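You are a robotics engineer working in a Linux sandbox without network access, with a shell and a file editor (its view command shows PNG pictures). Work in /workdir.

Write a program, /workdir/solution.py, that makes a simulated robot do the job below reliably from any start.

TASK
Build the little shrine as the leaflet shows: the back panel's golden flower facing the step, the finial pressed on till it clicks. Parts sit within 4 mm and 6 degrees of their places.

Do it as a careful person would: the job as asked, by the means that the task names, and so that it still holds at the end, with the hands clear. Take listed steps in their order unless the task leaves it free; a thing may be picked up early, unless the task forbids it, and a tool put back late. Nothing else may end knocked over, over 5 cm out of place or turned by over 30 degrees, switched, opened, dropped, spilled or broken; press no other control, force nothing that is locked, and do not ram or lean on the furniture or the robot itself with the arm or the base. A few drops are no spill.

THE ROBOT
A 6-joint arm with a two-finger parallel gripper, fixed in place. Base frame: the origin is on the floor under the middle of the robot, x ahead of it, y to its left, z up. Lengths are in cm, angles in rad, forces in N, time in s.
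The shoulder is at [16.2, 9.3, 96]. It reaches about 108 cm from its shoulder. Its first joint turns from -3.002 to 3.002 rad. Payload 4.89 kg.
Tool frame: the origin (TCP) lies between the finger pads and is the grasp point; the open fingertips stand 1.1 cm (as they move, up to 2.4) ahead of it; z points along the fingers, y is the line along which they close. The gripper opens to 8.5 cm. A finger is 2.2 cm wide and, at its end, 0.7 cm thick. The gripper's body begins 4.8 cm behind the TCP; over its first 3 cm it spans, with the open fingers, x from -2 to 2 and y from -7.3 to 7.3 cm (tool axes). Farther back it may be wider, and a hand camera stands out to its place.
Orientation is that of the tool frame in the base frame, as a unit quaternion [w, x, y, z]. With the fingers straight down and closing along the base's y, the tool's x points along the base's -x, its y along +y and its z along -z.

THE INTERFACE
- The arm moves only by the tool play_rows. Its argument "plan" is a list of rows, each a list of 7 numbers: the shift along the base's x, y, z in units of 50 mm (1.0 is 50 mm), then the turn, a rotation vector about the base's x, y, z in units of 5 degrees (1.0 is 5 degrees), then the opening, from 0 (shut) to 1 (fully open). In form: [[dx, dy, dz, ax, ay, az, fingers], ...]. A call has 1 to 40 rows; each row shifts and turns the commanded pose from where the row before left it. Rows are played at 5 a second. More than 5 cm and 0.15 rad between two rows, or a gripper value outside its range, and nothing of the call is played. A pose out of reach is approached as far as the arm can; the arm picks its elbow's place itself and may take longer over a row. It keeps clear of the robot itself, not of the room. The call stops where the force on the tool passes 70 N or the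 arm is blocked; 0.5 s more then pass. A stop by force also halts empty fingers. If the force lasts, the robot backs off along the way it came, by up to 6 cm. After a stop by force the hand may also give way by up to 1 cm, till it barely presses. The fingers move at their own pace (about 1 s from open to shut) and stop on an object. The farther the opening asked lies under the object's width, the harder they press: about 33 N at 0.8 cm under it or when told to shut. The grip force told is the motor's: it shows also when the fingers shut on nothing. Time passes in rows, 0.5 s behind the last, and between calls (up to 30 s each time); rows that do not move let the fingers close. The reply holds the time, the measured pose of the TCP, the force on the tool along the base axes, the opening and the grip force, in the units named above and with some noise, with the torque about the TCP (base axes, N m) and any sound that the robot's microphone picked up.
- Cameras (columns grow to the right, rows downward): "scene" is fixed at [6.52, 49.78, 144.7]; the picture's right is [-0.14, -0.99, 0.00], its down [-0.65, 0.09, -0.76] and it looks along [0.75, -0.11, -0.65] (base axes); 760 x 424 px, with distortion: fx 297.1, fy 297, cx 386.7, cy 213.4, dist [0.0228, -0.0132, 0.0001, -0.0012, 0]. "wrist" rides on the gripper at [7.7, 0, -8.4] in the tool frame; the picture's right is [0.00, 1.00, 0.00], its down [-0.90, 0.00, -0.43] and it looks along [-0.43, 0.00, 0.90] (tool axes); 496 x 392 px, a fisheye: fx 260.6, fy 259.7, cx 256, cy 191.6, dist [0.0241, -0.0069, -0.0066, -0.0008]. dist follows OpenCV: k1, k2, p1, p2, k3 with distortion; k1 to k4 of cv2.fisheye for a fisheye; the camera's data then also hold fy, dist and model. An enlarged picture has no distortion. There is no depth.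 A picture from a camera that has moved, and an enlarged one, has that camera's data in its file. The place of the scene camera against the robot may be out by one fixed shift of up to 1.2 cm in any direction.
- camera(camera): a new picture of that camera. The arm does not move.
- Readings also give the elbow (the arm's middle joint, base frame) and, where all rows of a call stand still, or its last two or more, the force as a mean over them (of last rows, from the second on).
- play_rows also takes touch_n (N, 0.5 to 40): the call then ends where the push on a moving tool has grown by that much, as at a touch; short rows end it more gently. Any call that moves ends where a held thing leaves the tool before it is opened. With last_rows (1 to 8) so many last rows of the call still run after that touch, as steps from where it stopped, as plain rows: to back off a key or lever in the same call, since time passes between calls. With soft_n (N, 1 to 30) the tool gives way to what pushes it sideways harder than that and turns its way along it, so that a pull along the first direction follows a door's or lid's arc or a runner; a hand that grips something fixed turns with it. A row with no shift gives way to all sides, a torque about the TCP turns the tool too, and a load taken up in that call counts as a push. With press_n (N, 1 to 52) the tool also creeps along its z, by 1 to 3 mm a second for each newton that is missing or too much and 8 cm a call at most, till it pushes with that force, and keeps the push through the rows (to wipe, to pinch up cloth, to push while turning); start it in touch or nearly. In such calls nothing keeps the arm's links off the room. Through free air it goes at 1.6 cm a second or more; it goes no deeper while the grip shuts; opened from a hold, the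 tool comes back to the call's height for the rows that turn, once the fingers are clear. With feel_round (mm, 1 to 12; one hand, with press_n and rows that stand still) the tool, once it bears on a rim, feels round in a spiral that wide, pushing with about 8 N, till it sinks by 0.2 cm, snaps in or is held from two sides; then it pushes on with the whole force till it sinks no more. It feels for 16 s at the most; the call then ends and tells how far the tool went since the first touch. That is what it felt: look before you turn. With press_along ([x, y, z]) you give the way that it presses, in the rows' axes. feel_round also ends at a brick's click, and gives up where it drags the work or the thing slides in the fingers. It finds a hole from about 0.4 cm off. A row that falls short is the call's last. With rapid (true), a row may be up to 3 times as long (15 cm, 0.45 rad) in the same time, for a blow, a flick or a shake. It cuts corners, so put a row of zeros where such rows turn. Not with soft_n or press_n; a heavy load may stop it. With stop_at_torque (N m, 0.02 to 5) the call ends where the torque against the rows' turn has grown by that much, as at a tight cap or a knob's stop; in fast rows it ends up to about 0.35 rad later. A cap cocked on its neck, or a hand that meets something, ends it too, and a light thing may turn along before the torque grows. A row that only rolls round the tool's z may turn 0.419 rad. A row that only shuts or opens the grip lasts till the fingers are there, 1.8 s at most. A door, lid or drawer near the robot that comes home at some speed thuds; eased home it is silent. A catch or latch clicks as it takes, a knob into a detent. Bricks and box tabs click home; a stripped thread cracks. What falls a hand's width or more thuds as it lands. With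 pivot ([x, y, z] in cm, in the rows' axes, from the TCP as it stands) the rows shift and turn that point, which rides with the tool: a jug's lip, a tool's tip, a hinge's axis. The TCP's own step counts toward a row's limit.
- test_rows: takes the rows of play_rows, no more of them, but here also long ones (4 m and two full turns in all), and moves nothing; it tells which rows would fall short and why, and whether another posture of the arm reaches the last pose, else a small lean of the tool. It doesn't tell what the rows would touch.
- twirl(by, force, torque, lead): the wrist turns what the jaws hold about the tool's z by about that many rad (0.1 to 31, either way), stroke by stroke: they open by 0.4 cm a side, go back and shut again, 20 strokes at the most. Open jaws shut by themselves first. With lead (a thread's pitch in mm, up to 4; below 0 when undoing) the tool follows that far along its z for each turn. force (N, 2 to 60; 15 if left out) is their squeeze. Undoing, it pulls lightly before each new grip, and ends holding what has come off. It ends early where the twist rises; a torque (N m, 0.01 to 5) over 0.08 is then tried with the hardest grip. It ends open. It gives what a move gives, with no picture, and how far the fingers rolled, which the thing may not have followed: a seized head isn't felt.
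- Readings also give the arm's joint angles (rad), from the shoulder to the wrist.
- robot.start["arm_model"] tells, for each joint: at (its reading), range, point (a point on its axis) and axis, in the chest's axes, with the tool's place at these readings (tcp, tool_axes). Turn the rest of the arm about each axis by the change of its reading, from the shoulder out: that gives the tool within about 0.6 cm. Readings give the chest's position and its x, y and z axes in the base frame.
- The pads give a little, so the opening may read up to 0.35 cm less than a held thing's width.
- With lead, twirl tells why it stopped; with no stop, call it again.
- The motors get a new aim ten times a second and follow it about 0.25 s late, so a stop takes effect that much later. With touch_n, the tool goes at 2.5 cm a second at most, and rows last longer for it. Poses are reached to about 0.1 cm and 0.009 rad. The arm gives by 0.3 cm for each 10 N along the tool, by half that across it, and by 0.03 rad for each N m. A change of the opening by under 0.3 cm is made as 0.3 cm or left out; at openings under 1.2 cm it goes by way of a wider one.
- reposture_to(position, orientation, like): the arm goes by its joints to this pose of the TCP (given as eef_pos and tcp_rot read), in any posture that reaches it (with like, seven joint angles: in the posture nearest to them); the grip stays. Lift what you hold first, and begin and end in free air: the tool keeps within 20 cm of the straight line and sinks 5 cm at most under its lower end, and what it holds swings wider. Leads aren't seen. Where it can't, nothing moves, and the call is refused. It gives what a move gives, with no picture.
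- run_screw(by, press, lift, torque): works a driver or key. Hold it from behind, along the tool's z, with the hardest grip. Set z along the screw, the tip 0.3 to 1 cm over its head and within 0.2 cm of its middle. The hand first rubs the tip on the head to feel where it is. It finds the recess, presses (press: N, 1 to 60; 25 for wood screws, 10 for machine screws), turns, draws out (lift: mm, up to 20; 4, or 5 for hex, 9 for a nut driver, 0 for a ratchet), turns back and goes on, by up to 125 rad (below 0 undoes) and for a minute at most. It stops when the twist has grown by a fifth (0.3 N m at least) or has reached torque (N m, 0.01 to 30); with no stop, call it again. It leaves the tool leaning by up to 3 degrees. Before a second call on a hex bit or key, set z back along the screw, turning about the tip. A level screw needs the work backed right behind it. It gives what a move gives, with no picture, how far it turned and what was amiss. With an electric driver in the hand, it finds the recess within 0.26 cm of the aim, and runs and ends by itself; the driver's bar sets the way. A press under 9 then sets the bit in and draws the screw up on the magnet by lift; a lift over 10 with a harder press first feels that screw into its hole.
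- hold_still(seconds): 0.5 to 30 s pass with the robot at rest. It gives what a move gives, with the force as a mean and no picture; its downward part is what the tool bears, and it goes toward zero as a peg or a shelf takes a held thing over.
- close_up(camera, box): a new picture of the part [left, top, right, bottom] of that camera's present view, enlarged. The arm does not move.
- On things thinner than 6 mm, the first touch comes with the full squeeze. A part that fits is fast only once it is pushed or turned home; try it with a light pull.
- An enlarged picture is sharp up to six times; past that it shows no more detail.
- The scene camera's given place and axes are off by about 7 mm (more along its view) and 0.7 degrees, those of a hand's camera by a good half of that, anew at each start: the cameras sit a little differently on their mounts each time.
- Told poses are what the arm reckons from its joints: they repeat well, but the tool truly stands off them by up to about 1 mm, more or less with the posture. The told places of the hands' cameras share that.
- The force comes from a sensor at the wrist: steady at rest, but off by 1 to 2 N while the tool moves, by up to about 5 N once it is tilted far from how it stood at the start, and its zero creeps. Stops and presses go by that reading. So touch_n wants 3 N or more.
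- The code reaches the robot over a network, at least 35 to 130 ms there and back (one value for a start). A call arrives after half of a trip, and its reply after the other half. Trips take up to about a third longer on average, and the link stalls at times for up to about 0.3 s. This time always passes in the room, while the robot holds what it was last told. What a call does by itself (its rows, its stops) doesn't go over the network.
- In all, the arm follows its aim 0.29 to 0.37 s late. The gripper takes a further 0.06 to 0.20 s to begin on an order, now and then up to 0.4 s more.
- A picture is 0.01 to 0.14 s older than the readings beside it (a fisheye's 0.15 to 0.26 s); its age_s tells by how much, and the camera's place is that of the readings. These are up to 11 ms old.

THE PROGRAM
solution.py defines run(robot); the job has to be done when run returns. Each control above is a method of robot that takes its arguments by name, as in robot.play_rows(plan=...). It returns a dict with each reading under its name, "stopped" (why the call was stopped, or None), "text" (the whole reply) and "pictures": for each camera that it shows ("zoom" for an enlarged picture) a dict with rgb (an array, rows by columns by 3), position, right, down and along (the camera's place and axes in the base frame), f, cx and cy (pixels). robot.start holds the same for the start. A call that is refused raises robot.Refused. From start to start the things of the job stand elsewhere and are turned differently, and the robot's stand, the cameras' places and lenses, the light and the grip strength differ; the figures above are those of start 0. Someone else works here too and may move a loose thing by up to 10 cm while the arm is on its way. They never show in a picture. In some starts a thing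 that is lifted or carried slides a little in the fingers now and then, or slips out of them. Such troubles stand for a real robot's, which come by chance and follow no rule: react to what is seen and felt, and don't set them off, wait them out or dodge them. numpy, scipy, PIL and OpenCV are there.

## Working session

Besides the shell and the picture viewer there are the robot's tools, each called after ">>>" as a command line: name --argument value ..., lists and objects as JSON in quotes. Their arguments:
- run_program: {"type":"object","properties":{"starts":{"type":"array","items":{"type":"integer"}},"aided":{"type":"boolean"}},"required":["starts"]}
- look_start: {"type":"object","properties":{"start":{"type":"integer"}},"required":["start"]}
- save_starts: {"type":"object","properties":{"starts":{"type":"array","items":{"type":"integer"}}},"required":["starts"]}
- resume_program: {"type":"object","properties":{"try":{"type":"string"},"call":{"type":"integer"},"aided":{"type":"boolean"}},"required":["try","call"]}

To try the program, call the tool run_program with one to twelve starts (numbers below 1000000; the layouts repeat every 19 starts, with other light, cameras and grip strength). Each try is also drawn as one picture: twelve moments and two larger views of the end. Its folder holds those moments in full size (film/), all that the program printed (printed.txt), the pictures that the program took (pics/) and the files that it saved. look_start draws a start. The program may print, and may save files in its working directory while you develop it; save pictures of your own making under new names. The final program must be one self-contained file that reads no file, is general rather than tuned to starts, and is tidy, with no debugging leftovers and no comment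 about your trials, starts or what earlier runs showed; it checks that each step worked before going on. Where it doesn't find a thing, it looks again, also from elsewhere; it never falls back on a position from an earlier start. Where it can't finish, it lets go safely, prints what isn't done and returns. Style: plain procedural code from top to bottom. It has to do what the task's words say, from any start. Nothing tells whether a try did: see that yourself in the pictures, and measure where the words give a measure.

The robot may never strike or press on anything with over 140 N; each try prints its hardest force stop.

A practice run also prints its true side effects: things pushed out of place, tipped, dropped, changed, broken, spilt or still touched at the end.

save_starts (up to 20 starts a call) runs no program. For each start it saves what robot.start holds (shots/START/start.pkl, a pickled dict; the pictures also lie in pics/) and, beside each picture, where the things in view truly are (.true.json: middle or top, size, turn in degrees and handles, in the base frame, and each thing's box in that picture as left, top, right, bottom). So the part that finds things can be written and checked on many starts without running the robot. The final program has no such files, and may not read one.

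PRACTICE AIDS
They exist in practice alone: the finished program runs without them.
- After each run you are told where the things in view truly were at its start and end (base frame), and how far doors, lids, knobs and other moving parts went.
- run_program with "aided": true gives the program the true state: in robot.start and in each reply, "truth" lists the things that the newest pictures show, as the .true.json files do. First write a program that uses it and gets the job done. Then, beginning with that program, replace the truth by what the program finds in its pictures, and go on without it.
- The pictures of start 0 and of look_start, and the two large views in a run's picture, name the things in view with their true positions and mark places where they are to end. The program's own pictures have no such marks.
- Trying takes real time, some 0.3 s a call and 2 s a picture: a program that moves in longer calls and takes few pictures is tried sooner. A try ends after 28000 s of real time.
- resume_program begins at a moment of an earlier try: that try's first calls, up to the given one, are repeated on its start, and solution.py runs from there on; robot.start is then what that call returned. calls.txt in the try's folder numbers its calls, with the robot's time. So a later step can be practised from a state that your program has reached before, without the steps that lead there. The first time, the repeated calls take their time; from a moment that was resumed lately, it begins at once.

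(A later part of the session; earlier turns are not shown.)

>>> run_program --starts '[0,9,10,12,15,17]' --aided true

```text
start 0: the program ran to its end; ended at 468 s after 259 calls; force stops 0; side effects: shrine roof is still touched; picture: runs/015_start0/film.png
truly, at the start (base frame, cm): shrine plinth middle [85.1, 12.7, 75.5], turned -50.0 degrees; shrine pillar middle [61.4, 33.3, 80.9], turned -47.0 degrees; shrine pillar middle [64.5, 30.0, 80.9], turned -47.0 degrees; shrine pillar middle [67.6, 26.8, 80.9], turned -47.0 degrees; shrine pillar middle [70.7, 23.5, 80.9], turned -47.0 degrees; green side rail middle [57.1, 25.5, 76.9], turned 43.0 degrees; green side rail middle [62.6, 19.7, 76.9], turned 43.0 degrees; painted back panel middle [71.9, 33.9, 79.4], turned -47.0 degrees; shrine roof middle [108.1, -3.3, 76.6], turned -45.0 degrees; square tower tier middle [94.5, -8.1, 75.9], turned -45.0 degrees; ribbed tower dome middle [99.3, -12.9, 76.2], turned -45.0 degrees; small tower finial middle [103.5, -17.1, 76.3], turned -45.0 degrees
truly, at the end (base frame, cm): shrine plinth middle [85.1, 12.7, 75.5], turned -50.0 degrees; shrine pillar middle [94.3, 11.1, 82.1], turned -47.0 degrees; shrine pillar middle [85.1, 22.1, 82.1], turned -42.0 degrees; shrine pillar middle [86.4, 4.4, 82.1], turned -47.0 degrees; shrine pillar middle [77.1, 15.4, 82.1], turned -46.0 degrees; green side rail middle [90.4, 7.7, 78.0], turned 40.0 degrees; green side rail middle [81.1, 18.8, 78.0], turned 40.0 degrees; painted back panel middle [89.5, 16.9, 81.8], turned -50.0 degrees; shrine roof middle [85.7, 13.3, 91.1], turned -51.0 degrees; square tower tier middle [94.5, -8.1, 75.9], turned -45.0 degrees; ribbed tower dome middle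 [99.3, -12.9, 76.2], turned -45.0 degrees; small tower finial middle [103.5, -17.1, 76.3], turned -45.0 degrees; little shrine leaflet middle [105.6, 33.2, 87.3], turned -39.0 degrees; shrine pillar tray middle [64.9, 27.4, 74.9], turned -47.0 degrees; shrine roof tray middle [104.7, -6.7, 74.6], turned -45.0 degrees
Not done: the roof does not go home

start 9: the program ran to its end; ended at 113 s after 50 calls; force stops 0; side effects: none; picture: runs/015_start9/film.png
truly, at the start (base frame, cm): shrine plinth middle [67.8, 8.8, 75.5], turned -31.0 degrees; shrine pillar middle [43.1, 28.4, 80.9], turned -47.0 degrees; shrine pillar middle [46.2, 25.1, 80.9], turned -47.0 degrees; shrine pillar middle [49.3, 21.8, 80.9], turned -47.0 degrees; shrine pillar middle [52.3, 18.5, 80.9], turned -47.0 degrees; green side rail middle [38.8, 20.6, 76.9], turned 43.0 degrees; green side rail middle [44.3, 14.7, 76.9], turned 43.0 degrees; painted back panel middle [53.6, 28.9, 79.4], turned -47.0 degrees; shrine roof middle [86.4, -8.8, 76.6], turned -41.0 degrees; square tower tier middle [73.2, -14.5, 75.9], turned -41.0 degrees; ribbed tower dome middle [78.2, -18.9, 76.2], turned -41.0 degrees; small tower finial middle [82.7, -22.9, 76.3], turned -41.0 degrees; shrine pillar tray middle [46.6, 22.4, 74.9], turned -47.0 degrees; little shrine leaflet middle [86.9, 29.4, 87.3], turned -44.0 degrees
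truly, at the end (base frame, cm): shrine plinth middle [67.8, 8.8, 75.5], turned -31.0 degrees; shrine pillar middle [43.1, 28.4, 80.9], turned -47.0 degrees; shrine pillar middle [46.2, 25.1, 80.9], turned -47.0 degrees; shrine pillar middle [49.3, 21.8, 80.9], turned -47.0 degrees; shrine pillar middle [52.3, 18.5, 80.9], turned -47.0 degrees; green side rail middle [38.8, 20.6, 76.9], turned 43.0 degrees; green side rail middle [74.5, 5.9, 78.0], turned 59.0 degrees; painted back panel middle [71.0, 14.0, 80.5], turned -31.0 degrees; shrine roof middle [86.4, -8.8, 76.6], turned -41.0 degrees; square tower tier middle [73.2, -14.5, 75.9], turned -41.0 degrees; ribbed tower dome middle [78.2, -18.9, 76.2], turned -41.0 degrees; small tower finial middle [82.7, -22.9, 76.3], turned -41.0 degrees; shrine roof tray middle [83.2, -12.4, 74.6], turned -41.0 degrees; little shrine leaflet middle [86.9, 29.4, 87.3], turned -44.0 degrees; shrine pillar tray middle [46.6, 22.4, 74.9], turned -47.0 degrees
Not done: there is no way to take the rail

start 10: the program ran to its end; ended at 419 s after 213 calls; force stops 0; side effects: none; picture: runs/015_start10/film.png
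truly, at the start (base frame, cm): shrine plinth middle [88.4, 14.2, 75.5], turned -56.0 degrees; shrine pillar middle [64.3, 36.3, 80.9], turned -41.0 degrees; shrine pillar middle [67.7, 33.4, 80.9], turned -41.0 degrees; shrine pillar middle [71.1, 30.5, 80.9], turned -41.0 degrees; shrine pillar middle [74.5, 27.5, 80.9], turned -41.0 degrees; green side rail middle [60.8, 28.1, 76.9], turned 49.0 degrees; green side rail middle [66.9, 22.9, 76.9], turned 49.0 degrees; painted back panel middle [74.6, 38.0, 79.4], turned -41.0 degrees; shrine roof middle [111.2, -3.7, 76.6], turned -56.0 degrees; square tower tier middle [97.0, -5.8, 75.9], turned -56.0 degrees; ribbed tower dome middle [100.7, -11.4, 76.2], turned -56.0 degrees; small tower finial middle [104.1, -16.4, 76.3], turned -56.0 degrees; shrine pillar tray middle [68.4, 30.8, 74.9], turned -41.0 degrees
truly, at the end (base frame, cm): shrine plinth middle [88.4, 14.2, 75.5], turned -56.0 degrees; shrine pillar middle [97.5, 11.6, 82.0], turned -41.0 degrees; shrine pillar middle [89.4, 23.5, 82.0], turned -44.0 degrees; shrine pillar middle [88.9, 5.8, 82.1], turned -44.0 degrees; shrine pillar middle [80.8, 17.7, 82.1], turned -41.0 degrees; green side rail middle [85.2, 20.6, 78.0], turned 35.0 degrees; painted back panel middle [93.5, 17.6, 80.5], turned -56.0 degrees; shrine roof middle [89.2, 14.6, 88.6], turned -55.0 degrees; square tower tier middle [89.2, 14.7, 91.2], turned -55.0 degrees; ribbed tower dome middle [89.2, 14.7, 93.4], turned -56.0 degrees; small tower finial middle [89.2, 14.7, 96.1], turned -57.0 degrees; little shrine leaflet middle [107.8, 34.7, 87.3], turned -49.0 degrees; shrine pillar tray middle [68.4, 30.8, 74.9], turned -41.0 degrees; shrine roof tray middle [107.3,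 -6.4, 74.6], turned -56.0 degrees

start 12: the program ran to its end; ended at 413 s after 210 calls; force stops 0; side effects: none; picture: runs/015_start12/film.png
truly, at the start (base frame, cm): shrine plinth middle [83.9, 14.6, 75.5], turned -49.0 degrees; shrine pillar middle [56.2, 35.5, 80.9], turned -41.0 degrees; shrine pillar middle [59.7, 32.5, 80.9], turned -41.0 degrees; shrine pillar middle [63.1, 29.6, 80.9], turned -41.0 degrees; shrine pillar middle [66.5, 26.6, 80.9], turned -41.0 degrees; green side rail middle [52.8, 27.2, 76.9], turned 49.0 degrees; green side rail middle [58.8, 22.0, 76.9], turned 49.0 degrees; painted back panel middle [66.6, 37.1, 79.4], turned -41.0 degrees; shrine roof middle [103.6, -1.0, 76.6], turned -44.0 degrees; square tower tier middle [90.2, -6.2, 75.9], turned -44.0 degrees; ribbed tower dome middle [95.0, -10.8, 76.2], turned -44.0 degrees; small tower finial middle [99.4, -15.0, 76.3], turned -44.0 degrees
truly, at the end (base frame, cm): shrine plinth middle [83.9, 14.6, 75.5], turned -49.0 degrees; shrine pillar middle [93.2, 13.1, 82.0], turned -41.0 degrees; shrine pillar middle [83.8, 24.0, 82.0], turned -41.0 degrees; shrine pillar middle [85.3, 6.3, 82.1], turned -41.0 degrees; shrine pillar middle [76.0, 17.2, 82.1], turned -40.0 degrees; green side rail middle [79.9, 20.6, 78.0], turned 41.0 degrees; painted back panel middle [88.5, 18.5, 80.5], turned -49.0 degrees; shrine roof middle [84.7, 15.2, 88.6], turned -49.0 degrees; square tower tier middle [84.7, 15.3, 91.2], turned -49.0 degrees; ribbed tower dome middle [84.7, 15.3, 93.4], turned -43.0 degrees; small tower finial middle [84.7, 15.3, 96.1], turned -43.0 degrees; little shrine leaflet middle [102.3, 33.2, 87.3], turned -45.0 degrees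; shrine roof tray middle [100.3, -4.5, 74.6], turned -44.0 degrees; shrine pillar tray middle [60.4, 29.9, 74.9], turned -41.0 degrees

start 15: the program ran to its end; ended at 388 s after 204 calls; force stops 0; side effects: none; picture: runs/015_start15/film.png
truly, at the start (base frame, cm): shrine plinth middle [77.5, 13.9, 75.5], turned -48.0 degrees; shrine pillar middle [55.3, 33.8, 80.9], turned -45.0 degrees; shrine pillar middle [58.5, 30.6, 80.9], turned -45.0 degrees; shrine pillar middle [61.7, 27.4, 80.9], turned -45.0 degrees; shrine pillar middle [64.9, 24.2, 80.9], turned -45.0 degrees; green side rail middle [51.3, 25.8, 76.9], turned 45.0 degrees; green side rail middle [56.9, 20.2, 76.9], turned 45.0 degrees; painted back panel middle [65.8, 34.6, 79.4], turned -45.0 degrees; shrine roof middle [98.9, -3.3, 76.6], turned -44.0 degrees; square tower tier middle [85.4, -8.3, 75.9], turned -44.0 degrees; ribbed tower dome middle [90.2, -13.0, 76.2], turned -44.0 degrees; small tower finial middle [94.5, -17.1, 76.3], turned -44.0 degrees; shrine pillar tray middle [59.0, 27.9, 74.9], turned -45.0 degrees
truly, at the end (base frame, cm): shrine plinth middle [77.4, 13.9, 75.5], turned -48.0 degrees; shrine pillar middle [86.8, 12.7, 82.0], turned -45.0 degrees; shrine pillar middle [77.1, 23.4, 82.0], turned -45.0 degrees; shrine pillar middle [79.1, 5.7, 82.1], turned -45.0 degrees; shrine pillar middle [69.4, 16.4, 82.1], turned -44.0 degrees; green side rail middle [73.2, 19.8, 78.0], turned 42.0 degrees; painted back panel middle [81.9, 18.1, 80.5], turned -48.0 degrees; shrine roof middle [78.1, 14.5, 88.6], turned -48.0 degrees; square tower tier middle [78.1, 14.5, 91.2], turned -48.0 degrees; ribbed tower dome middle [78.1, 14.5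, 93.4], turned -44.0 degrees; small tower finial middle [78.1, 14.5, 96.1], turned -44.0 degrees; little shrine leaflet middle [97.3, 34.7, 87.3], turned -41.0 degrees; shrine pillar tray middle [59.0, 27.9, 74.9], turned -45.0 degrees; shrine roof tray middle [95.5, -6.7, 74.6], turned -44.0 degrees

start 17: the program ran to its end; ended at 421 s after 210 calls; force stops 0; side effects: none; picture: runs/015_start17/film.png
truly, at the start (base frame, cm): shrine plinth middle [82.5, 2.1, 75.5], turned -35.0 degrees; shrine pillar middle [57.4, 22.2, 80.9], turned -43.0 degrees; shrine pillar middle [60.7, 19.1, 80.9], turned -43.0 degrees; shrine pillar middle [64.0, 16.1, 80.9], turned -43.0 degrees; shrine pillar middle [67.4, 13.0, 80.9], turned -43.0 degrees; green side rail middle [53.7, 14.0, 76.9], turned 47.0 degrees; green side rail middle [59.6, 8.6, 76.9], turned 47.0 degrees; painted back panel middle [67.8, 23.5, 79.4], turned -43.0 degrees; shrine roof middle [104.1, -15.1, 76.6], turned -37.0 degrees; square tower tier middle [91.3, -21.7, 75.9], turned -37.0 degrees; ribbed tower dome middle [96.6, -25.7, 76.2], turned -37.0 degrees; small tower finial middle [101.4, -29.4, 76.3], turned -37.0 degrees
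truly, at the end (base frame, cm): shrine plinth middle [82.5, 2.1, 75.5], turned -35.0 degrees; shrine pillar middle [91.9, 3.0, 82.0], turned -44.0 degrees; shrine pillar middle [80.1, 11.3, 82.1], turned -43.0 degrees; shrine pillar middle [85.9, -5.6, 82.1], turned -43.0 degrees; shrine pillar middle [74.1, 2.8, 82.1], turned -43.0 degrees; green side rail middle [88.9, -1.3, 78.0], turned 54.0 degrees; green side rail middle [77.1, 7.0, 78.0], turned 55.0 degrees; painted back panel middle [86.0, 7.1, 80.5], turned -35.0 degrees; shrine roof middle [83.1, 2.8, 88.6], turned -35.0 degrees; square tower tier middle [83.1, 2.8, 91.2], turned -35.0 degrees; ribbed tower dome middle [83.1, 2.8, 93.4], turned -39.0 degrees; small tower finial middle [83.1, 2.8, 96.1], turned -23.0 degrees; little shrine leaflet middle [101.0, 19.8, 87.3], turned -44.0 degrees; shrine pillar tray middle [61.4, 16.5, 74.9], turned -42.0 degrees; shrine roof tray middle [101.2, -18.9, 74.6], turned -37.0 degrees
```

```bash
cd /workdir; python dev/sum.py '015*'
```

```text
== 015_start0 [468.5] end 42.685926807 Not done: the roof does not go home
     #1 survey panel(71.9,33.9) pillar(67.5,26.8) pillar(61.4,33.3) pillar(64.4,30.0) pillar(70.6,23.5) rail(56.8,25.5) roof(108.1,-3.4) tier(94.5,-8.0) dome(99.2,-12.8) finial(103.4,-17.1)
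   panel[1@19]  #4 hold 0.82 (-0.26 -0.05 -0.52|-0.2 0.3 -0.2) 0.6 true-est [ 0.25 0.04 -0.03] tilt 1/0
   panel[1@19]  play  t6 False   F [ 0.6 1.5 -0.2] [-0.19 0.09 -0.06]   REL (-0.03 -0.02 1.08|-0.0 -0.3 -0.3)
   panel[1@19]  play  t6 False   F [0.4 0.9 0.2] [-0.09 0.12 -0.03]   REL (-0.12 0.01 1.04|-0.2 0.2 0.2)
   panel[1@19]  #10 hold 0.88 (-0.31 -0.05 -0.28|-0.3 2.4 0.0) 0.6 true-est [0.31 0.04 0.25] tilt 1/2
   panel[1@19]  play  t6 False   F [ 0.5 1.5 -0.1] [-0.21 0.04 -0.03]   REL (0.07 -0.05 0.61|-0.1 -0.0 -0.2)
   panel[1@19]  play  t6 False   F [0.2 0.9 0.3] [-0.27 0.06 -0.06]   REL (-0.12 -0.04 0.62|0.2 -0.0 0.1)
   panel[1@19]  play  t6 False   F [0.5 0.8 0. ] [-0.12 0.12 -0.04]   REL (0.25 -0.02 0.58|0.2 -0.3 -0.0)
   panel[1@19]  #19 hold 0.8 (-0.31 -0.02 0.02|-0.1 0.8 0.1) 0.6 true-est [0.61 0.01 0.25] tilt 3/1
   panel[1@19]  play  t6 False   F [-0.2 -0.1 0.3] [-0.31 0.06 -0.07]   REL (-0.15 -0.07 0.53|-0.1 -0.1 -0.0)
   panel[1@19]  #22 hold 0.8 (0.79 0.04 1.00|0.5 -5.9 -0.3) 0.6 true-est [ 0.3 -0. -0.73] tilt 5/6
   panel[1@19]  play {} False   F [0. 0.9 6.2] [-0.42 -0.07 -0.05] REL (0.10 0.02 1.92|0.2 -0.6 0.1)
   panel[1@19]  play {} False   F [-1.2 0.7 13.1] [-0.38 0.02 -0.05] REL (0.01 0.09 1.91|-0.0 0.1 -0.0)
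   panel[1@19]  play {} False   F [-1.1 0.7 19.5] [-0.25 0.12 -0.03] REL (0.03 0.07 1.91|0.1 0.1 0.1)
   panel[1@19]  play {} False   F [ 0.4 0.6 26.9] [-0.17 0.04 -0.05] REL (0.01 -0.02 1.62|0.5 0.1 0.1)
   panel[1@19]  play {} False miss (0.38 -0.11 1.64|0.6 0.7 -0.1) F [ 0.5 0.2 -0.4] [-0.05 0.09 -0.02] 
   panel[1@19]  #25 fit panel q 0.53 (-0.03 -0.07 0.02|-0.1 -0.2 0.2)
   rail[4@96]  #32 survey roof(108.1,-3.4) tier(94.5,-8.0) dome(99.2,-12.8) finial(103.4,-17.1) pillar(67.5,26.8) pillar(64.4,30.1) pillar(61.4,33.4) pillar(70.6,23.5) rail(62.5,19.7)
   rail[5@105]  #35 hold 0.91 (-0.13 -0.00 -0.14|0.0 -1.9 -0.0) 0.6 true-est [ 0.17 0.01 -0.4 ] tilt 0/2
   rail[5@105]  play  t6 False   F [ 0.5 -1. 0.6] [0.05 0.2 0.04]   REL (-0.03 -0.04 1.49|-0.2 -0.1 0.1)
   rail[5@105]  play {} False   F [2.8 1. 7.1] [ 0.16 -0.24 -0.04] REL (0.04 -0.04 1.64|-0.3 -0.1 0.1)
   rail[5@105]  play {} False   F [ 1. -2.3 0.8] [-0.1 0.06 0.04] REL (-0.26 0.03 0.98|0.2 1.4 0.2)
   pillar[9@152]  #50 hold 0.77 (-2.75 0.06 0.49|0.3 15.4 -0.0) 2.16 true-est [-0.05 -0.01 -0.01] tilt 15/16
   roof[15@204]  play  t6 False   F [1.7 0.2 0.3] [-0.08 0.3 0.13]   REL (-0.06 0.01 1.39|0.6 -0.2 0.1)
   roof[15@204]  play  t6 False   F [1.8 0.4 0.4] [-0.13 0.29 0.06]   REL (-0.04 -0.01 1.30|0.3 0.2 0.1)
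   roof[15@204]  play  t6 False   F [1.4 1. 0.4] [-0.13 0.28 0.04]   REL (0.03 -0.10 1.40|0.3 0.1 0.1)
   roof[15@204]  #75 fit plinth q 0.51 (0.01 0.22 -0.00|-0.0 -0.0 0.5)
   roof[15@204]  play  t6 False   F [ 1.5 0.7 -0.2] [-0.17 0.3 0.05]   REL (0.03 0.10 1.41|0.2 -0.2 -0.0)
   roof[15@204]  play  t6 False   F [ 1.1 0.4 -0.2] [-0.08 0.22 0.07]   REL (0.04 -0.13 1.35|0.3 0.1 0.1)
   roof[15@204]  #78 hold 0.81 (0.04 0.11 -0.72|2.8 -0.1 -0.1) 5.6 true-est [ 0.02 -0.02 -0.01] tilt 2/3
   roof[15@204]  play  t6 False   F [ 1.4 -0.2 1.9] [-0.08 0.24 0.06]   REL (0.06 0.13 0.78|0.5 0.0 -0.0)
   roof[15@204]  #80 hold 0.83 (-0.05 0.35 0.01|6.8 0.2 0.1) 5.6 true-est [ 0.02 -0.06 0. ] tilt 6/6
   roof[15@204]  play  t6 False   F [ 1.3 -0.2 2.4] [-0.1 0.24 0.01]   REL (0.01 -0.07 0.78|0.5 -0.1 -0.4)
== 015_start10 [418.9] end 37.498787192 
   rail[4@48]  #14 fit rail q 0.91 (-0.07 -0.41 0.00|-0.0 -0.0 8.7)
   rail[5@56]  #16 hold 0.9 (0.02 0.00 -0.69|0.0 -2.5 -0.0) 0.6 true-est [ 0.04 -0.03 -0.19] tilt 2/2
   roof[15@138]  #46 hold 0.8 (-0.02 -0.12 -0.41|-3.1 -0.0 0.1) 5.59 true-est [ 0.01 -0.05 -0.03] tilt 3/3
   roof[15@138]  play  t6 False   F [ 1.3 -1.8 -0.9] [ 0.28 -0.07 0.27]   REL (0.07 -0.04 0.47|0.3 -0.2 -0.0)
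   roof[15@138]  #48 hold 0.8 (0.01 0.03 -0.48|-0.5 -0.0 0.1) 5.59 true-est [0.04 0.03 0.04] tilt 1/1
   finial[21@198]  HEARD snap 17 call 212
== 015_start12 [412.8] end 39.727213479 
     #1 survey panel(66.6,37.1) pillar(66.5,26.6) pillar(63.1,29.6) pillar(59.6,32.4) pillar(56.3,35.4) rail(52.8,27.1) roof(103.6,-1.0) tier(90.2,-6.3) dome(95.1,-10.9) finial(99.5,-15.0)
   rail[4@47]  #14 survey roof(103.6,-1.0) tier(90.2,-6.3) dome(95.1,-10.9) finial(99.5,-15.0) pillar(66.7,26.6) pillar(63.1,29.5) pillar(59.7,32.4) pillar(56.3,35.4) rail(59.0,21.9)
   finial[21@196]  HEARD snap 10 call 209
== 015_start15 [388.2] end 38.531956981 
     #1 survey panel(65.8,34.8) pillar(55.3,33.8) pillar(61.7,27.5) pillar(64.9,24.3) pillar(58.5,30.7) rail(56.9,20.3) roof(99.0,-3.2) tier(85.5,-8.2) dome(90.3,-12.9) finial(94.6,-17.0)
   panel[0@12]  #3 hold 0.86 (-0.03 -0.04 -0.19|0.3 0.4 -0.2) 0.6 true-est [-0.05 0.05 0.18] tilt 0/1
   rail[4@45]  #14 survey roof(99.0,-3.2) tier(85.5,-8.2) dome(90.3,-12.9) finial(94.6,-17.0) pillar(58.5,30.7) pillar(61.7,27.5) pillar(55.3,33.8) pillar(64.9,24.3) rail(51.2,25.9)
   finial[21@191]  HEARD snap 10 call 203
== 015_start17 [420.8] end 37.970190169 
     #1 survey panel(67.9,23.5) pillar(57.5,22.1) pillar(64.1,16.0) pillar(67.4,13.0) pillar(60.8,19.1) rail(59.6,8.6) rail(53.8,14.0) dome(75.0,18.9) roof(104.2,-15.1) tier(91.3,-21.6) dome(96.
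   pillar[7@69]  #22 hold 0.8 (0.20 -0.02 -0.50|-0.0 -0.7 -0.0) 2.15 true-est [-0.14 -0.02 0.03] tilt 1/1
   roof[15@141]  #47 fit plinth q 0.54 (0.07 0.01 -0.00|-0.0 -0.0 0.4)
   tier[17@158]  #51 hold 0.85 (-0.00 0.06 -0.33|1.9 0.0 -0.0) 4.61 true-est [ 0.04 -0.02 0.1 ] tilt 2/2
   dome[18@168]  #55 fit dome q 0.20 (0.08 0.02 0.00|-0.0 0.0 -0.0)
   dome[18@168]  #56 survey dome(96.7,-25.7) finial(101.4,-29.3)
   finial[21@197]  HEARD snap 10 call 209
== 015_start9 [112.4] end 22.999701714 Not done: there is no way to take the rail
     #1 survey panel(53.5,28.9) pillar(49.3,21.8) pillar(46.2,25.1) pillar(43.0,28.3) pillar(52.4,18.5) rail(44.3,14.6) rail(38.7,20.4) roof(86.4,-9.0) tier(73.3,-14.9) dome(78.4,-19.3)
   rail[2@31]  plan rail None
   rail[4@50]  plan rail None
```

```bash
cd /workdir && cat dev/p1_shapes.py dev/p2_arm.py
```

```text
"""Build the little shrine: back panel, rails, pillars, roof, tier, dome, finial.

Every part is found by fitting its edges to enlarged pictures of the hand camera, whose
mount is first calibrated on the plinth. Lengths are in cm; poses are 4x4 matrices.
"""
from functools import lru_cache
from types import SimpleNamespace

import cv2
import numpy as np
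from numpy.linalg import inv, norm
from scipy.spatial.transform import Rotation

DEG = np.pi / 180
TABLE_Z = 74.0
TRAY_Z = TABLE_Z + 0.5
PLINTH_Z = TABLE_Z + 3.0


class Unfinished(Exception):
    """The job cannot be carried on."""


class Slipped(Exception):
    """The held part has left the fingers."""


# ---------------------------------------------------------------- poses

def shift(x=0.0, y=0.0, z=0.0):
    T = np.eye(4)
    T[:3, 3] = x, y, z
    return T


def turn(x=0.0, y=0.0, z=0.0):
    T = np.eye(4)
    T[:3, :3] = Rotation.from_rotvec([x, y, z]).as_matrix()
    return T


def from_six(d):
    return shift(*d[:3]) @ turn(*d[3:])


def to_six(T):
    return np.r_[T[:3, 3], Rotation.from_matrix(T[:3, :3]).as_rotvec()]


def carry(T, points):
    return points @ T[:3, :3].T + T[:3, 3]


def yaw_of(T):
    return np.arctan2(-T[0, 1], T[1, 1])


def lean_of(T):
    return np.arccos(np.clip(T[2, 2], -1, 1))


def wrap(angle, period=2 * np.pi):
    return (angle + period / 2) % period - period / 2


def hand_turn(heading, tilt):
    """Fingers down, leaning by tilt towards the heading; the camera trails the heading."""
    return turn(z=heading) @ turn(y=np.pi - tilt)


# ---------------------------------------------------------------- the parts
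# boxes: (x, y, half x, half y, z from, z to); lathe: (z, radius), with the indices of the
# profile's soft bends in "smooth"; rings: (x, y, z, radius); loops: painted or cut outlines.
# A part's origin is the middle of its foot, the plinth's the middle of its top.

def slot(x, y, hx, hy):
    return [(x - hx, y - hy, 0), (x + hx, y - hy, 0), (x + hx, y + hy, 0), (x - hx, y + hy, 0)]


def border(y, hx, middle, hz, width):
    return [[(-a, y, middle - b), (a, y, middle - b), (a, y, middle + b), (-a, y, middle + b)]
            for a, b in ((hx, hz), (hx - width, hz - width))]


def petal(angle):
    c, s = np.cos(angle), np.sin(angle)
    return [(r * c - w * s, -0.3, 5.53 + r * s + w * c)
            for r, w in ((1.03, 0), (2.1, 0.465), (3.35, 0), (2.1, -0.465))]


def diamond(x, y):
    return [(x - 0.505, y, 3.1), (x, y, 4.24), (x + 0.505, y, 3.1), (x, y, 1.96)]


CORNERS = [(7.2, 5.2), (-7.2, 5.2), (7.2, -5.2), (-7.2, -5.2)]
SHAPES = {
    "plinth": dict(
        boxes=[(0, 0, 9.5, 7.49, -1.5, 0), (0, 0, 10.05, 8.05, -2.85, -1.5), (0, -8.96, 3.5, 0.91, -2.9, -2.2)],
        rings=[(x, y, 0, 0.61) for x, y in CORNERS],
        loops=[slot(0, 5.2, 5.55, 0.32), slot(7.2, 0, 0.32, 3.54), slot(-7.2, 0, 0.32, 3.54)]),
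    "panel": dict(
        boxes=[(0, 0, 5.49, 0.295, 0.12, 9.78)],
        paint=dict(loops=border(-0.3, 5.115, 5.5, 3.965, 0.185) + [petal(k * 30 * DEG) for k in range(12)])),
    "rail": dict(
        boxes=[(0, 0, 3.49, 0.295, 0.12, 4.78)],
        paint=dict(loops=[k for y in (-0.3, 0.3) for k in border(y, 3.38, 3.1, 1.6, 0.18)]
                   + [diamond(k * 1.155, y) for y in (-0.3, 0.3) for k in range(-2, 3)])),
    "pillar": dict(
        lathe=[(0, 0.45), (0.3, 0.6), (1.199, 0.6), (1.2, 1.105), (2.0, 1.105), (2.4, 0.76), (2.88, 0.96),
               (3.4, 0.81), (8.5, 0.81), (9.0, 0.96), (9.5, 0.76), (10.1, 1.105), (10.7, 1.105),
               (10.701, 0.49), (11.66, 0.49), (12.5, 0.08)],
        smooth=(1, 6, 7, 8, 9, 11, 14),
        rings=[(0, 0, z + dz, 0.84) for z in (3.7, 6.0, 8.21) for dz in (-0.08, 0.08)]),
    "roof": dict(
        boxes=[(0, 0, 9.2, 7.19, 0, 0.8), (0, 0, 5.18, 3.96, 0.8, 1.4), (0, 0, 2.8, 2.8, 1.4, 3.3),
               (0, 0, 0.6, 0.6, 3.3, 4.15)],
        rings=[(x, y, 0.8, 0.56) for x, y in CORNERS]),
    "tier": dict(
        boxes=[(0, 0, 2.3, 2.3, 0, 1.3), (0, 0, 2.1, 2.1, 1.3, 1.9)],
        lathe=[(1.9, 0.5), (2.7, 0.5), (2.9, 0.36)], smooth=(1,)),
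    "dome": dict(
        lathe=[(0, 1.94), (0.45, 2.07), (1.15, 2.06), (1.95, 1.72), (2.52, 0.7), (2.6, 0.3),
               (3.25, 0.3), (3.4, 0.2)],
        smooth=(1, 2, 3, 4, 6)),
    "finial": dict(
        lathe=[(0, 0.89), (0.98, 0.79), (1.1, 0.92), (2.05, 0.955), (2.56, 0.4), (2.86, 0.555), (3.6, 0.11)]),
}


def is_inside(shape, P, margin=-0.01):
    """Which of the points (in the shape's frame) lie in the shape grown by the margin."""
    x, y, z = P[..., 0], P[..., 1], P[..., 2]
    hit = np.zeros(x.shape, bool)
    for bx, by, hx, hy, z0, z1 in shape.get("boxes", ()):
        hit |= ((abs(x - bx) < hx + margin) & (abs(y - by) < hy + margin)
                & (z > z0 - margin) & (z < z1 + margin))
    if "lathe" in shape:
        zs, radii = np.array(shape["lathe"]).T
        hit |= (np.hypot(x, y) < np.interp(z, zs, radii) + margin) & (z > zs[0] - margin) & (z < zs[-1] + margin)
    return hit


def is_hidden(shape, P, eye, margin):
    """From which of the points the shape blocks the way to the eye (all in the shape's frame)."""
    way = eye - P + 1e-9

    def crossing(x, y, hx, hy, z0, z1):
        a = (np.array([x - hx, y - hy, z0]) - margin - P) / way
        b = (np.array([x + hx, y + hy, z1]) + margin - P) / way
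        return np.minimum(a, b).max(1).clip(min=0), np.maximum(a, b).min(1).clip(max=1)

    hidden = np.zeros(len(P), bool)
    for box in shape.get("boxes", ()):
        hidden |= np.less(*crossing(*box))
    if "lathe" in shape:
        zs, radii = np.array(shape["lathe"]).T
        enter, leave = crossing(0, 0, radii.max(), radii.max(), zs[0], zs[-1])
        near = enter < leave
        steps = enter[near, None] + np.outer((leave - enter)[near], np.linspace(0.1, 1, 20) ** 2)
        hidden[near] |= is_inside(shape, P[near, None] + steps[..., None] * way[near, None], margin).any(1)
    return hidden


def line_marks(a, b, gap):
    a, b = np.array(a, float), np.array(b, float)
    length = norm(b - a)
    n = max(1, round(length / gap))
    return np.c_[a + np.outer((np.arange(n) + 0.5) / n, b - a), np.tile((b - a) / length, (n, 1))]


def ring_marks(x, y, z, radius, gap):
    a = np.linspace(0, 2 * np.pi, max(8, int(2 * np.pi * radius / gap)), endpoint=False)
    return np.c_[x + radius * np.cos(a), y + radius * np.sin(a), z + 0 * a, -np.sin(a), np.cos(a), 0 * a]


def fixed_marks(shape, gap):
    """Points, each with its direction, on the edges that do not depend on the viewpoint."""
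    known = shape.setdefault("marks", {})
    if gap not in known:
        loops, marks = list(shape.get("loops", ())), []
        for x, y, hx, hy, z0, z1 in shape.get("boxes", ()):
            corners = [k[:2] for k in slot(x, y, hx, hy)]
            loops += [[(*k, z) for k in corners] for z in (z0, z1)]
            marks += [line_marks((*k, z0), (*k, z1), gap) for k in corners]
        marks += [line_marks(a, b, gap) for k in loops for a, b in zip(k, k[1:] + k[:1])]
        marks += [ring_marks(*k, gap) for k in shape.get("rings", ())]
        marks += [ring_marks(0, 0, z, r, gap) for i, (z, r) in enumerate(shape.get("lathe", ()))
                  if i not in shape.get("smooth", ())]
        known[gap] = np.vstack(marks)
    return known[gap]


def outline_marks(shape, eye, gap):
    """The same for the outline of a turned shape, as it shows from the eye."""
    profile, marks, limits = shape.get("lathe", ()), [], []
    away, bearing = max(np.hypot(*eye[:2]), 1e-6), np.arctan2(eye[1], eye[0])
    for (z0, r0), (z1, r1) in zip(profile, profile[1:]):
        limits.append((r0 + (r1 - r0) / (z1 - z0) * (eye[2] - z0)) / away)
        if abs(limits[-1]) < 1 and z1 - z0 > 0.05:
            for a in bearing + np.arccos(limits[-1]) * np.array([-1, 1]):
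                c, s = np.cos(a), np.sin(a)
                marks.append(line_marks((r0 * c, r0 * s, z0), (r1 * c, r1 * s, z1), gap))
    for i in shape.get("smooth", ()):
        ring = ring_marks(0, 0, *profile[i], gap)
        facing = np.cos(np.arctan2(ring[:, 1], ring[:, 0]) - bearing)
        marks.append(ring[(facing > limits[i - 1]) != (facing > limits[i])])
    return marks


# ---------------------------------------------------------------- the arm

BASE_AXIS = np.array([6.0, 0.0, 96.0])
UPPER_ARM, FOREARM, SIDE_OFFSET, WRIST_LINK, HAND_LENGTH = 42.5, 39.2, 13.4, 10.0, 24.2
FULL_OPENING = 8.5

arm = SimpleNamespace(robot=None, pose=None, aim=None, width=None, opening=1.0, held_width=0.0, heard=[], reply=None)


def reachable(T, spare=0.5):
    """Whether the arm gets the tool to this pose with some cm of its stretch to spare."""
    x, z = T[:3, 0], T[:3, 2]
    wrist = T[:3, 3] - HAND_LENGTH * z - BASE_AXIS
    away = np.hypot(*wrist[:2])
    if away < 25:
        return False
    swing = np.arctan2(wrist[1], wrist[0]) - np.arcsin(SIDE_OFFSET / away)
    side = np.array([-np.sin(swing), np.cos(swing), 0])
    link = np.cross(z, side)
    if norm(link) < 0.35:
        return False
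    link /= norm(link)
    stretch = norm(wrist - WRIST_LINK * link - SIDE_OFFSET * side)
    roll = np.arctan2(np.cross(-link, x) @ z, -link @ x)
    return 25 < stretch < UPPER_ARM + FOREARM - spare and abs(roll) < 2.95


def within_reach(T):
    """The pose, drawn towards the middle of the arm's range as far as that is needed."""
    way = T[:2, 3] - BASE_AXIS[:2]
    way *= 60 / norm(way) - 1
    for share in np.linspace(0, 1, 60):
        if reachable(shift(*share * way) @ T):
            return shift(*share * way) @ T
    return T


def read(reply):
    w, x, y, z = reply["tcp_rot"]
    arm.pose = shift(*reply["eef_pos"]) @ turn(*Rotation.from_quat([x, y, z, w]).as_rotvec())
    arm.width, arm.reply = reply["gripper_width"], reply
    arm.heard.append(str(reply.get("heard", "")))
    return reply


def between(A, B, stride):
    """Poses along the straight way from A to B; the heading never passes the wrist's stop."""
    a, b = yaw_of(A), yaw_of(B)
    start = turn(z=-a) @ shift(*-A[:3, 3]) @ A
    lean = to_six(turn(z=-b) @ shift(*-B[:3, 3]) @ B @ inv(start))[3:]
    way = B[:3, 3] - A[:3, 3]
    n = int(np.ceil(max(1, norm(way) / stride - 1e-6, (abs(b - a) + norm(lean)) / 0.14)))
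    return [shift(*A[:3, 3] + way * s) @ turn(z=a + (b - a) * s) @ turn(*lean * s) @ start
            for s in np.arange(1, n + 1) / n]


def play(poses, **options):
    """Lead the tool through the poses; says whether it got to the last one."""
    for first in range(0, len(poses), 40):
        rows = []
        for T in poses[first:first + 40]:
            change = np.r_[(T - arm.aim)[:3, 3] / 5, to_six(T @ inv(arm.aim))[3:] / (5 * DEG), arm.opening]
            rows.append(change.tolist())
            arm.aim = T
        reply = read(arm.robot.play_rows(plan=rows, **options))
        miss = to_six(inv(arm.aim) @ arm.pose)
        short = reply["stopped"] or norm(miss[:3]) > 0.4 or norm(miss[3:]) > 2 * DEG
        if short:
            arm.aim = arm.pose
        if arm.width < arm.held_width - 0.4:
            raise Slipped
        if short:
            return False
    return True


def path(*stops, stride=4.0):
    """Poses from stop to stop in straight lines, with a pause at each."""
    poses, last = [], arm.aim
    for T in stops:
        if not np.allclose(last, T):
            poses += between(last, T, stride) + [T, T]
        last = T
    return poses


def go(*stops, stride=4.0, **options):
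    return play(path(*stops, stride=stride), **options)


def settle(T, point=np.zeros(3)):
    """Nudge the tool till it stands at the pose, and above all this point of it where the pose puts it."""
    for _ in range(4):
        twist = to_six(T @ inv(arm.pose))[3:]
        twist *= norm(twist) > 0.45 * DEG
        miss = carry(T, point) - carry(arm.pose, point) - np.cross(twist, arm.pose[:3, :3] @ point)
        if not twist.any() and abs(miss @ T[:3, :3]).max() < 0.06:
            break
        go(shift(*arm.aim[:3, 3] + miss) @ turn(*twist) @ shift(*-arm.aim[:3, 3]) @ arm.aim)


def grip(width):
    arm.opening = float(np.clip(width / FULL_OPENING, 0, 1))
    play([arm.aim] * 3)


def tip_length(width):
    """How far the fingertips stand ahead of the TCP at this opening."""
    return 1.1 + 5.36 * (np.sqrt(1 - ((width / 2 - 0.5) / 5.715) ** 2) - 0.754)


@lru_cache
def hand_shape(width, with_camera=False):
    """The hand as boxes in the tool frame: body, the block on its back, camera, pads and finger links."""
    tip, half = tip_length(width), width / 2
    boxes = [(0, 0, 2.0, 4.2, -10, -4.8), (0, 0, 3.8, 3.8, -16, -9.5), (-4.3, 0, 1.2, 1.7, -12.5, -8.4)]
    if with_camera:
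        boxes.append((7.0, 0, 3.4, 1.8, -12, -7.5))
    for s in (-1, 1):
        boxes += [(0, s * (half + 0.35), 1.1, 0.35, tip - 3.8, tip),
                  (0, s * (half + 1.0), 0.8, 0.4, tip - 3.8, tip - 0.5),
                  (0, s * (half + 1.5), 1.5, 1.5, tip - 6.0, tip - 3.3),
                  (0, s * (4.0 + half * 0.1), 1.9, 2.6 + half * 0.1, -8.5, -4.0)]
    return dict(boxes=boxes)
```

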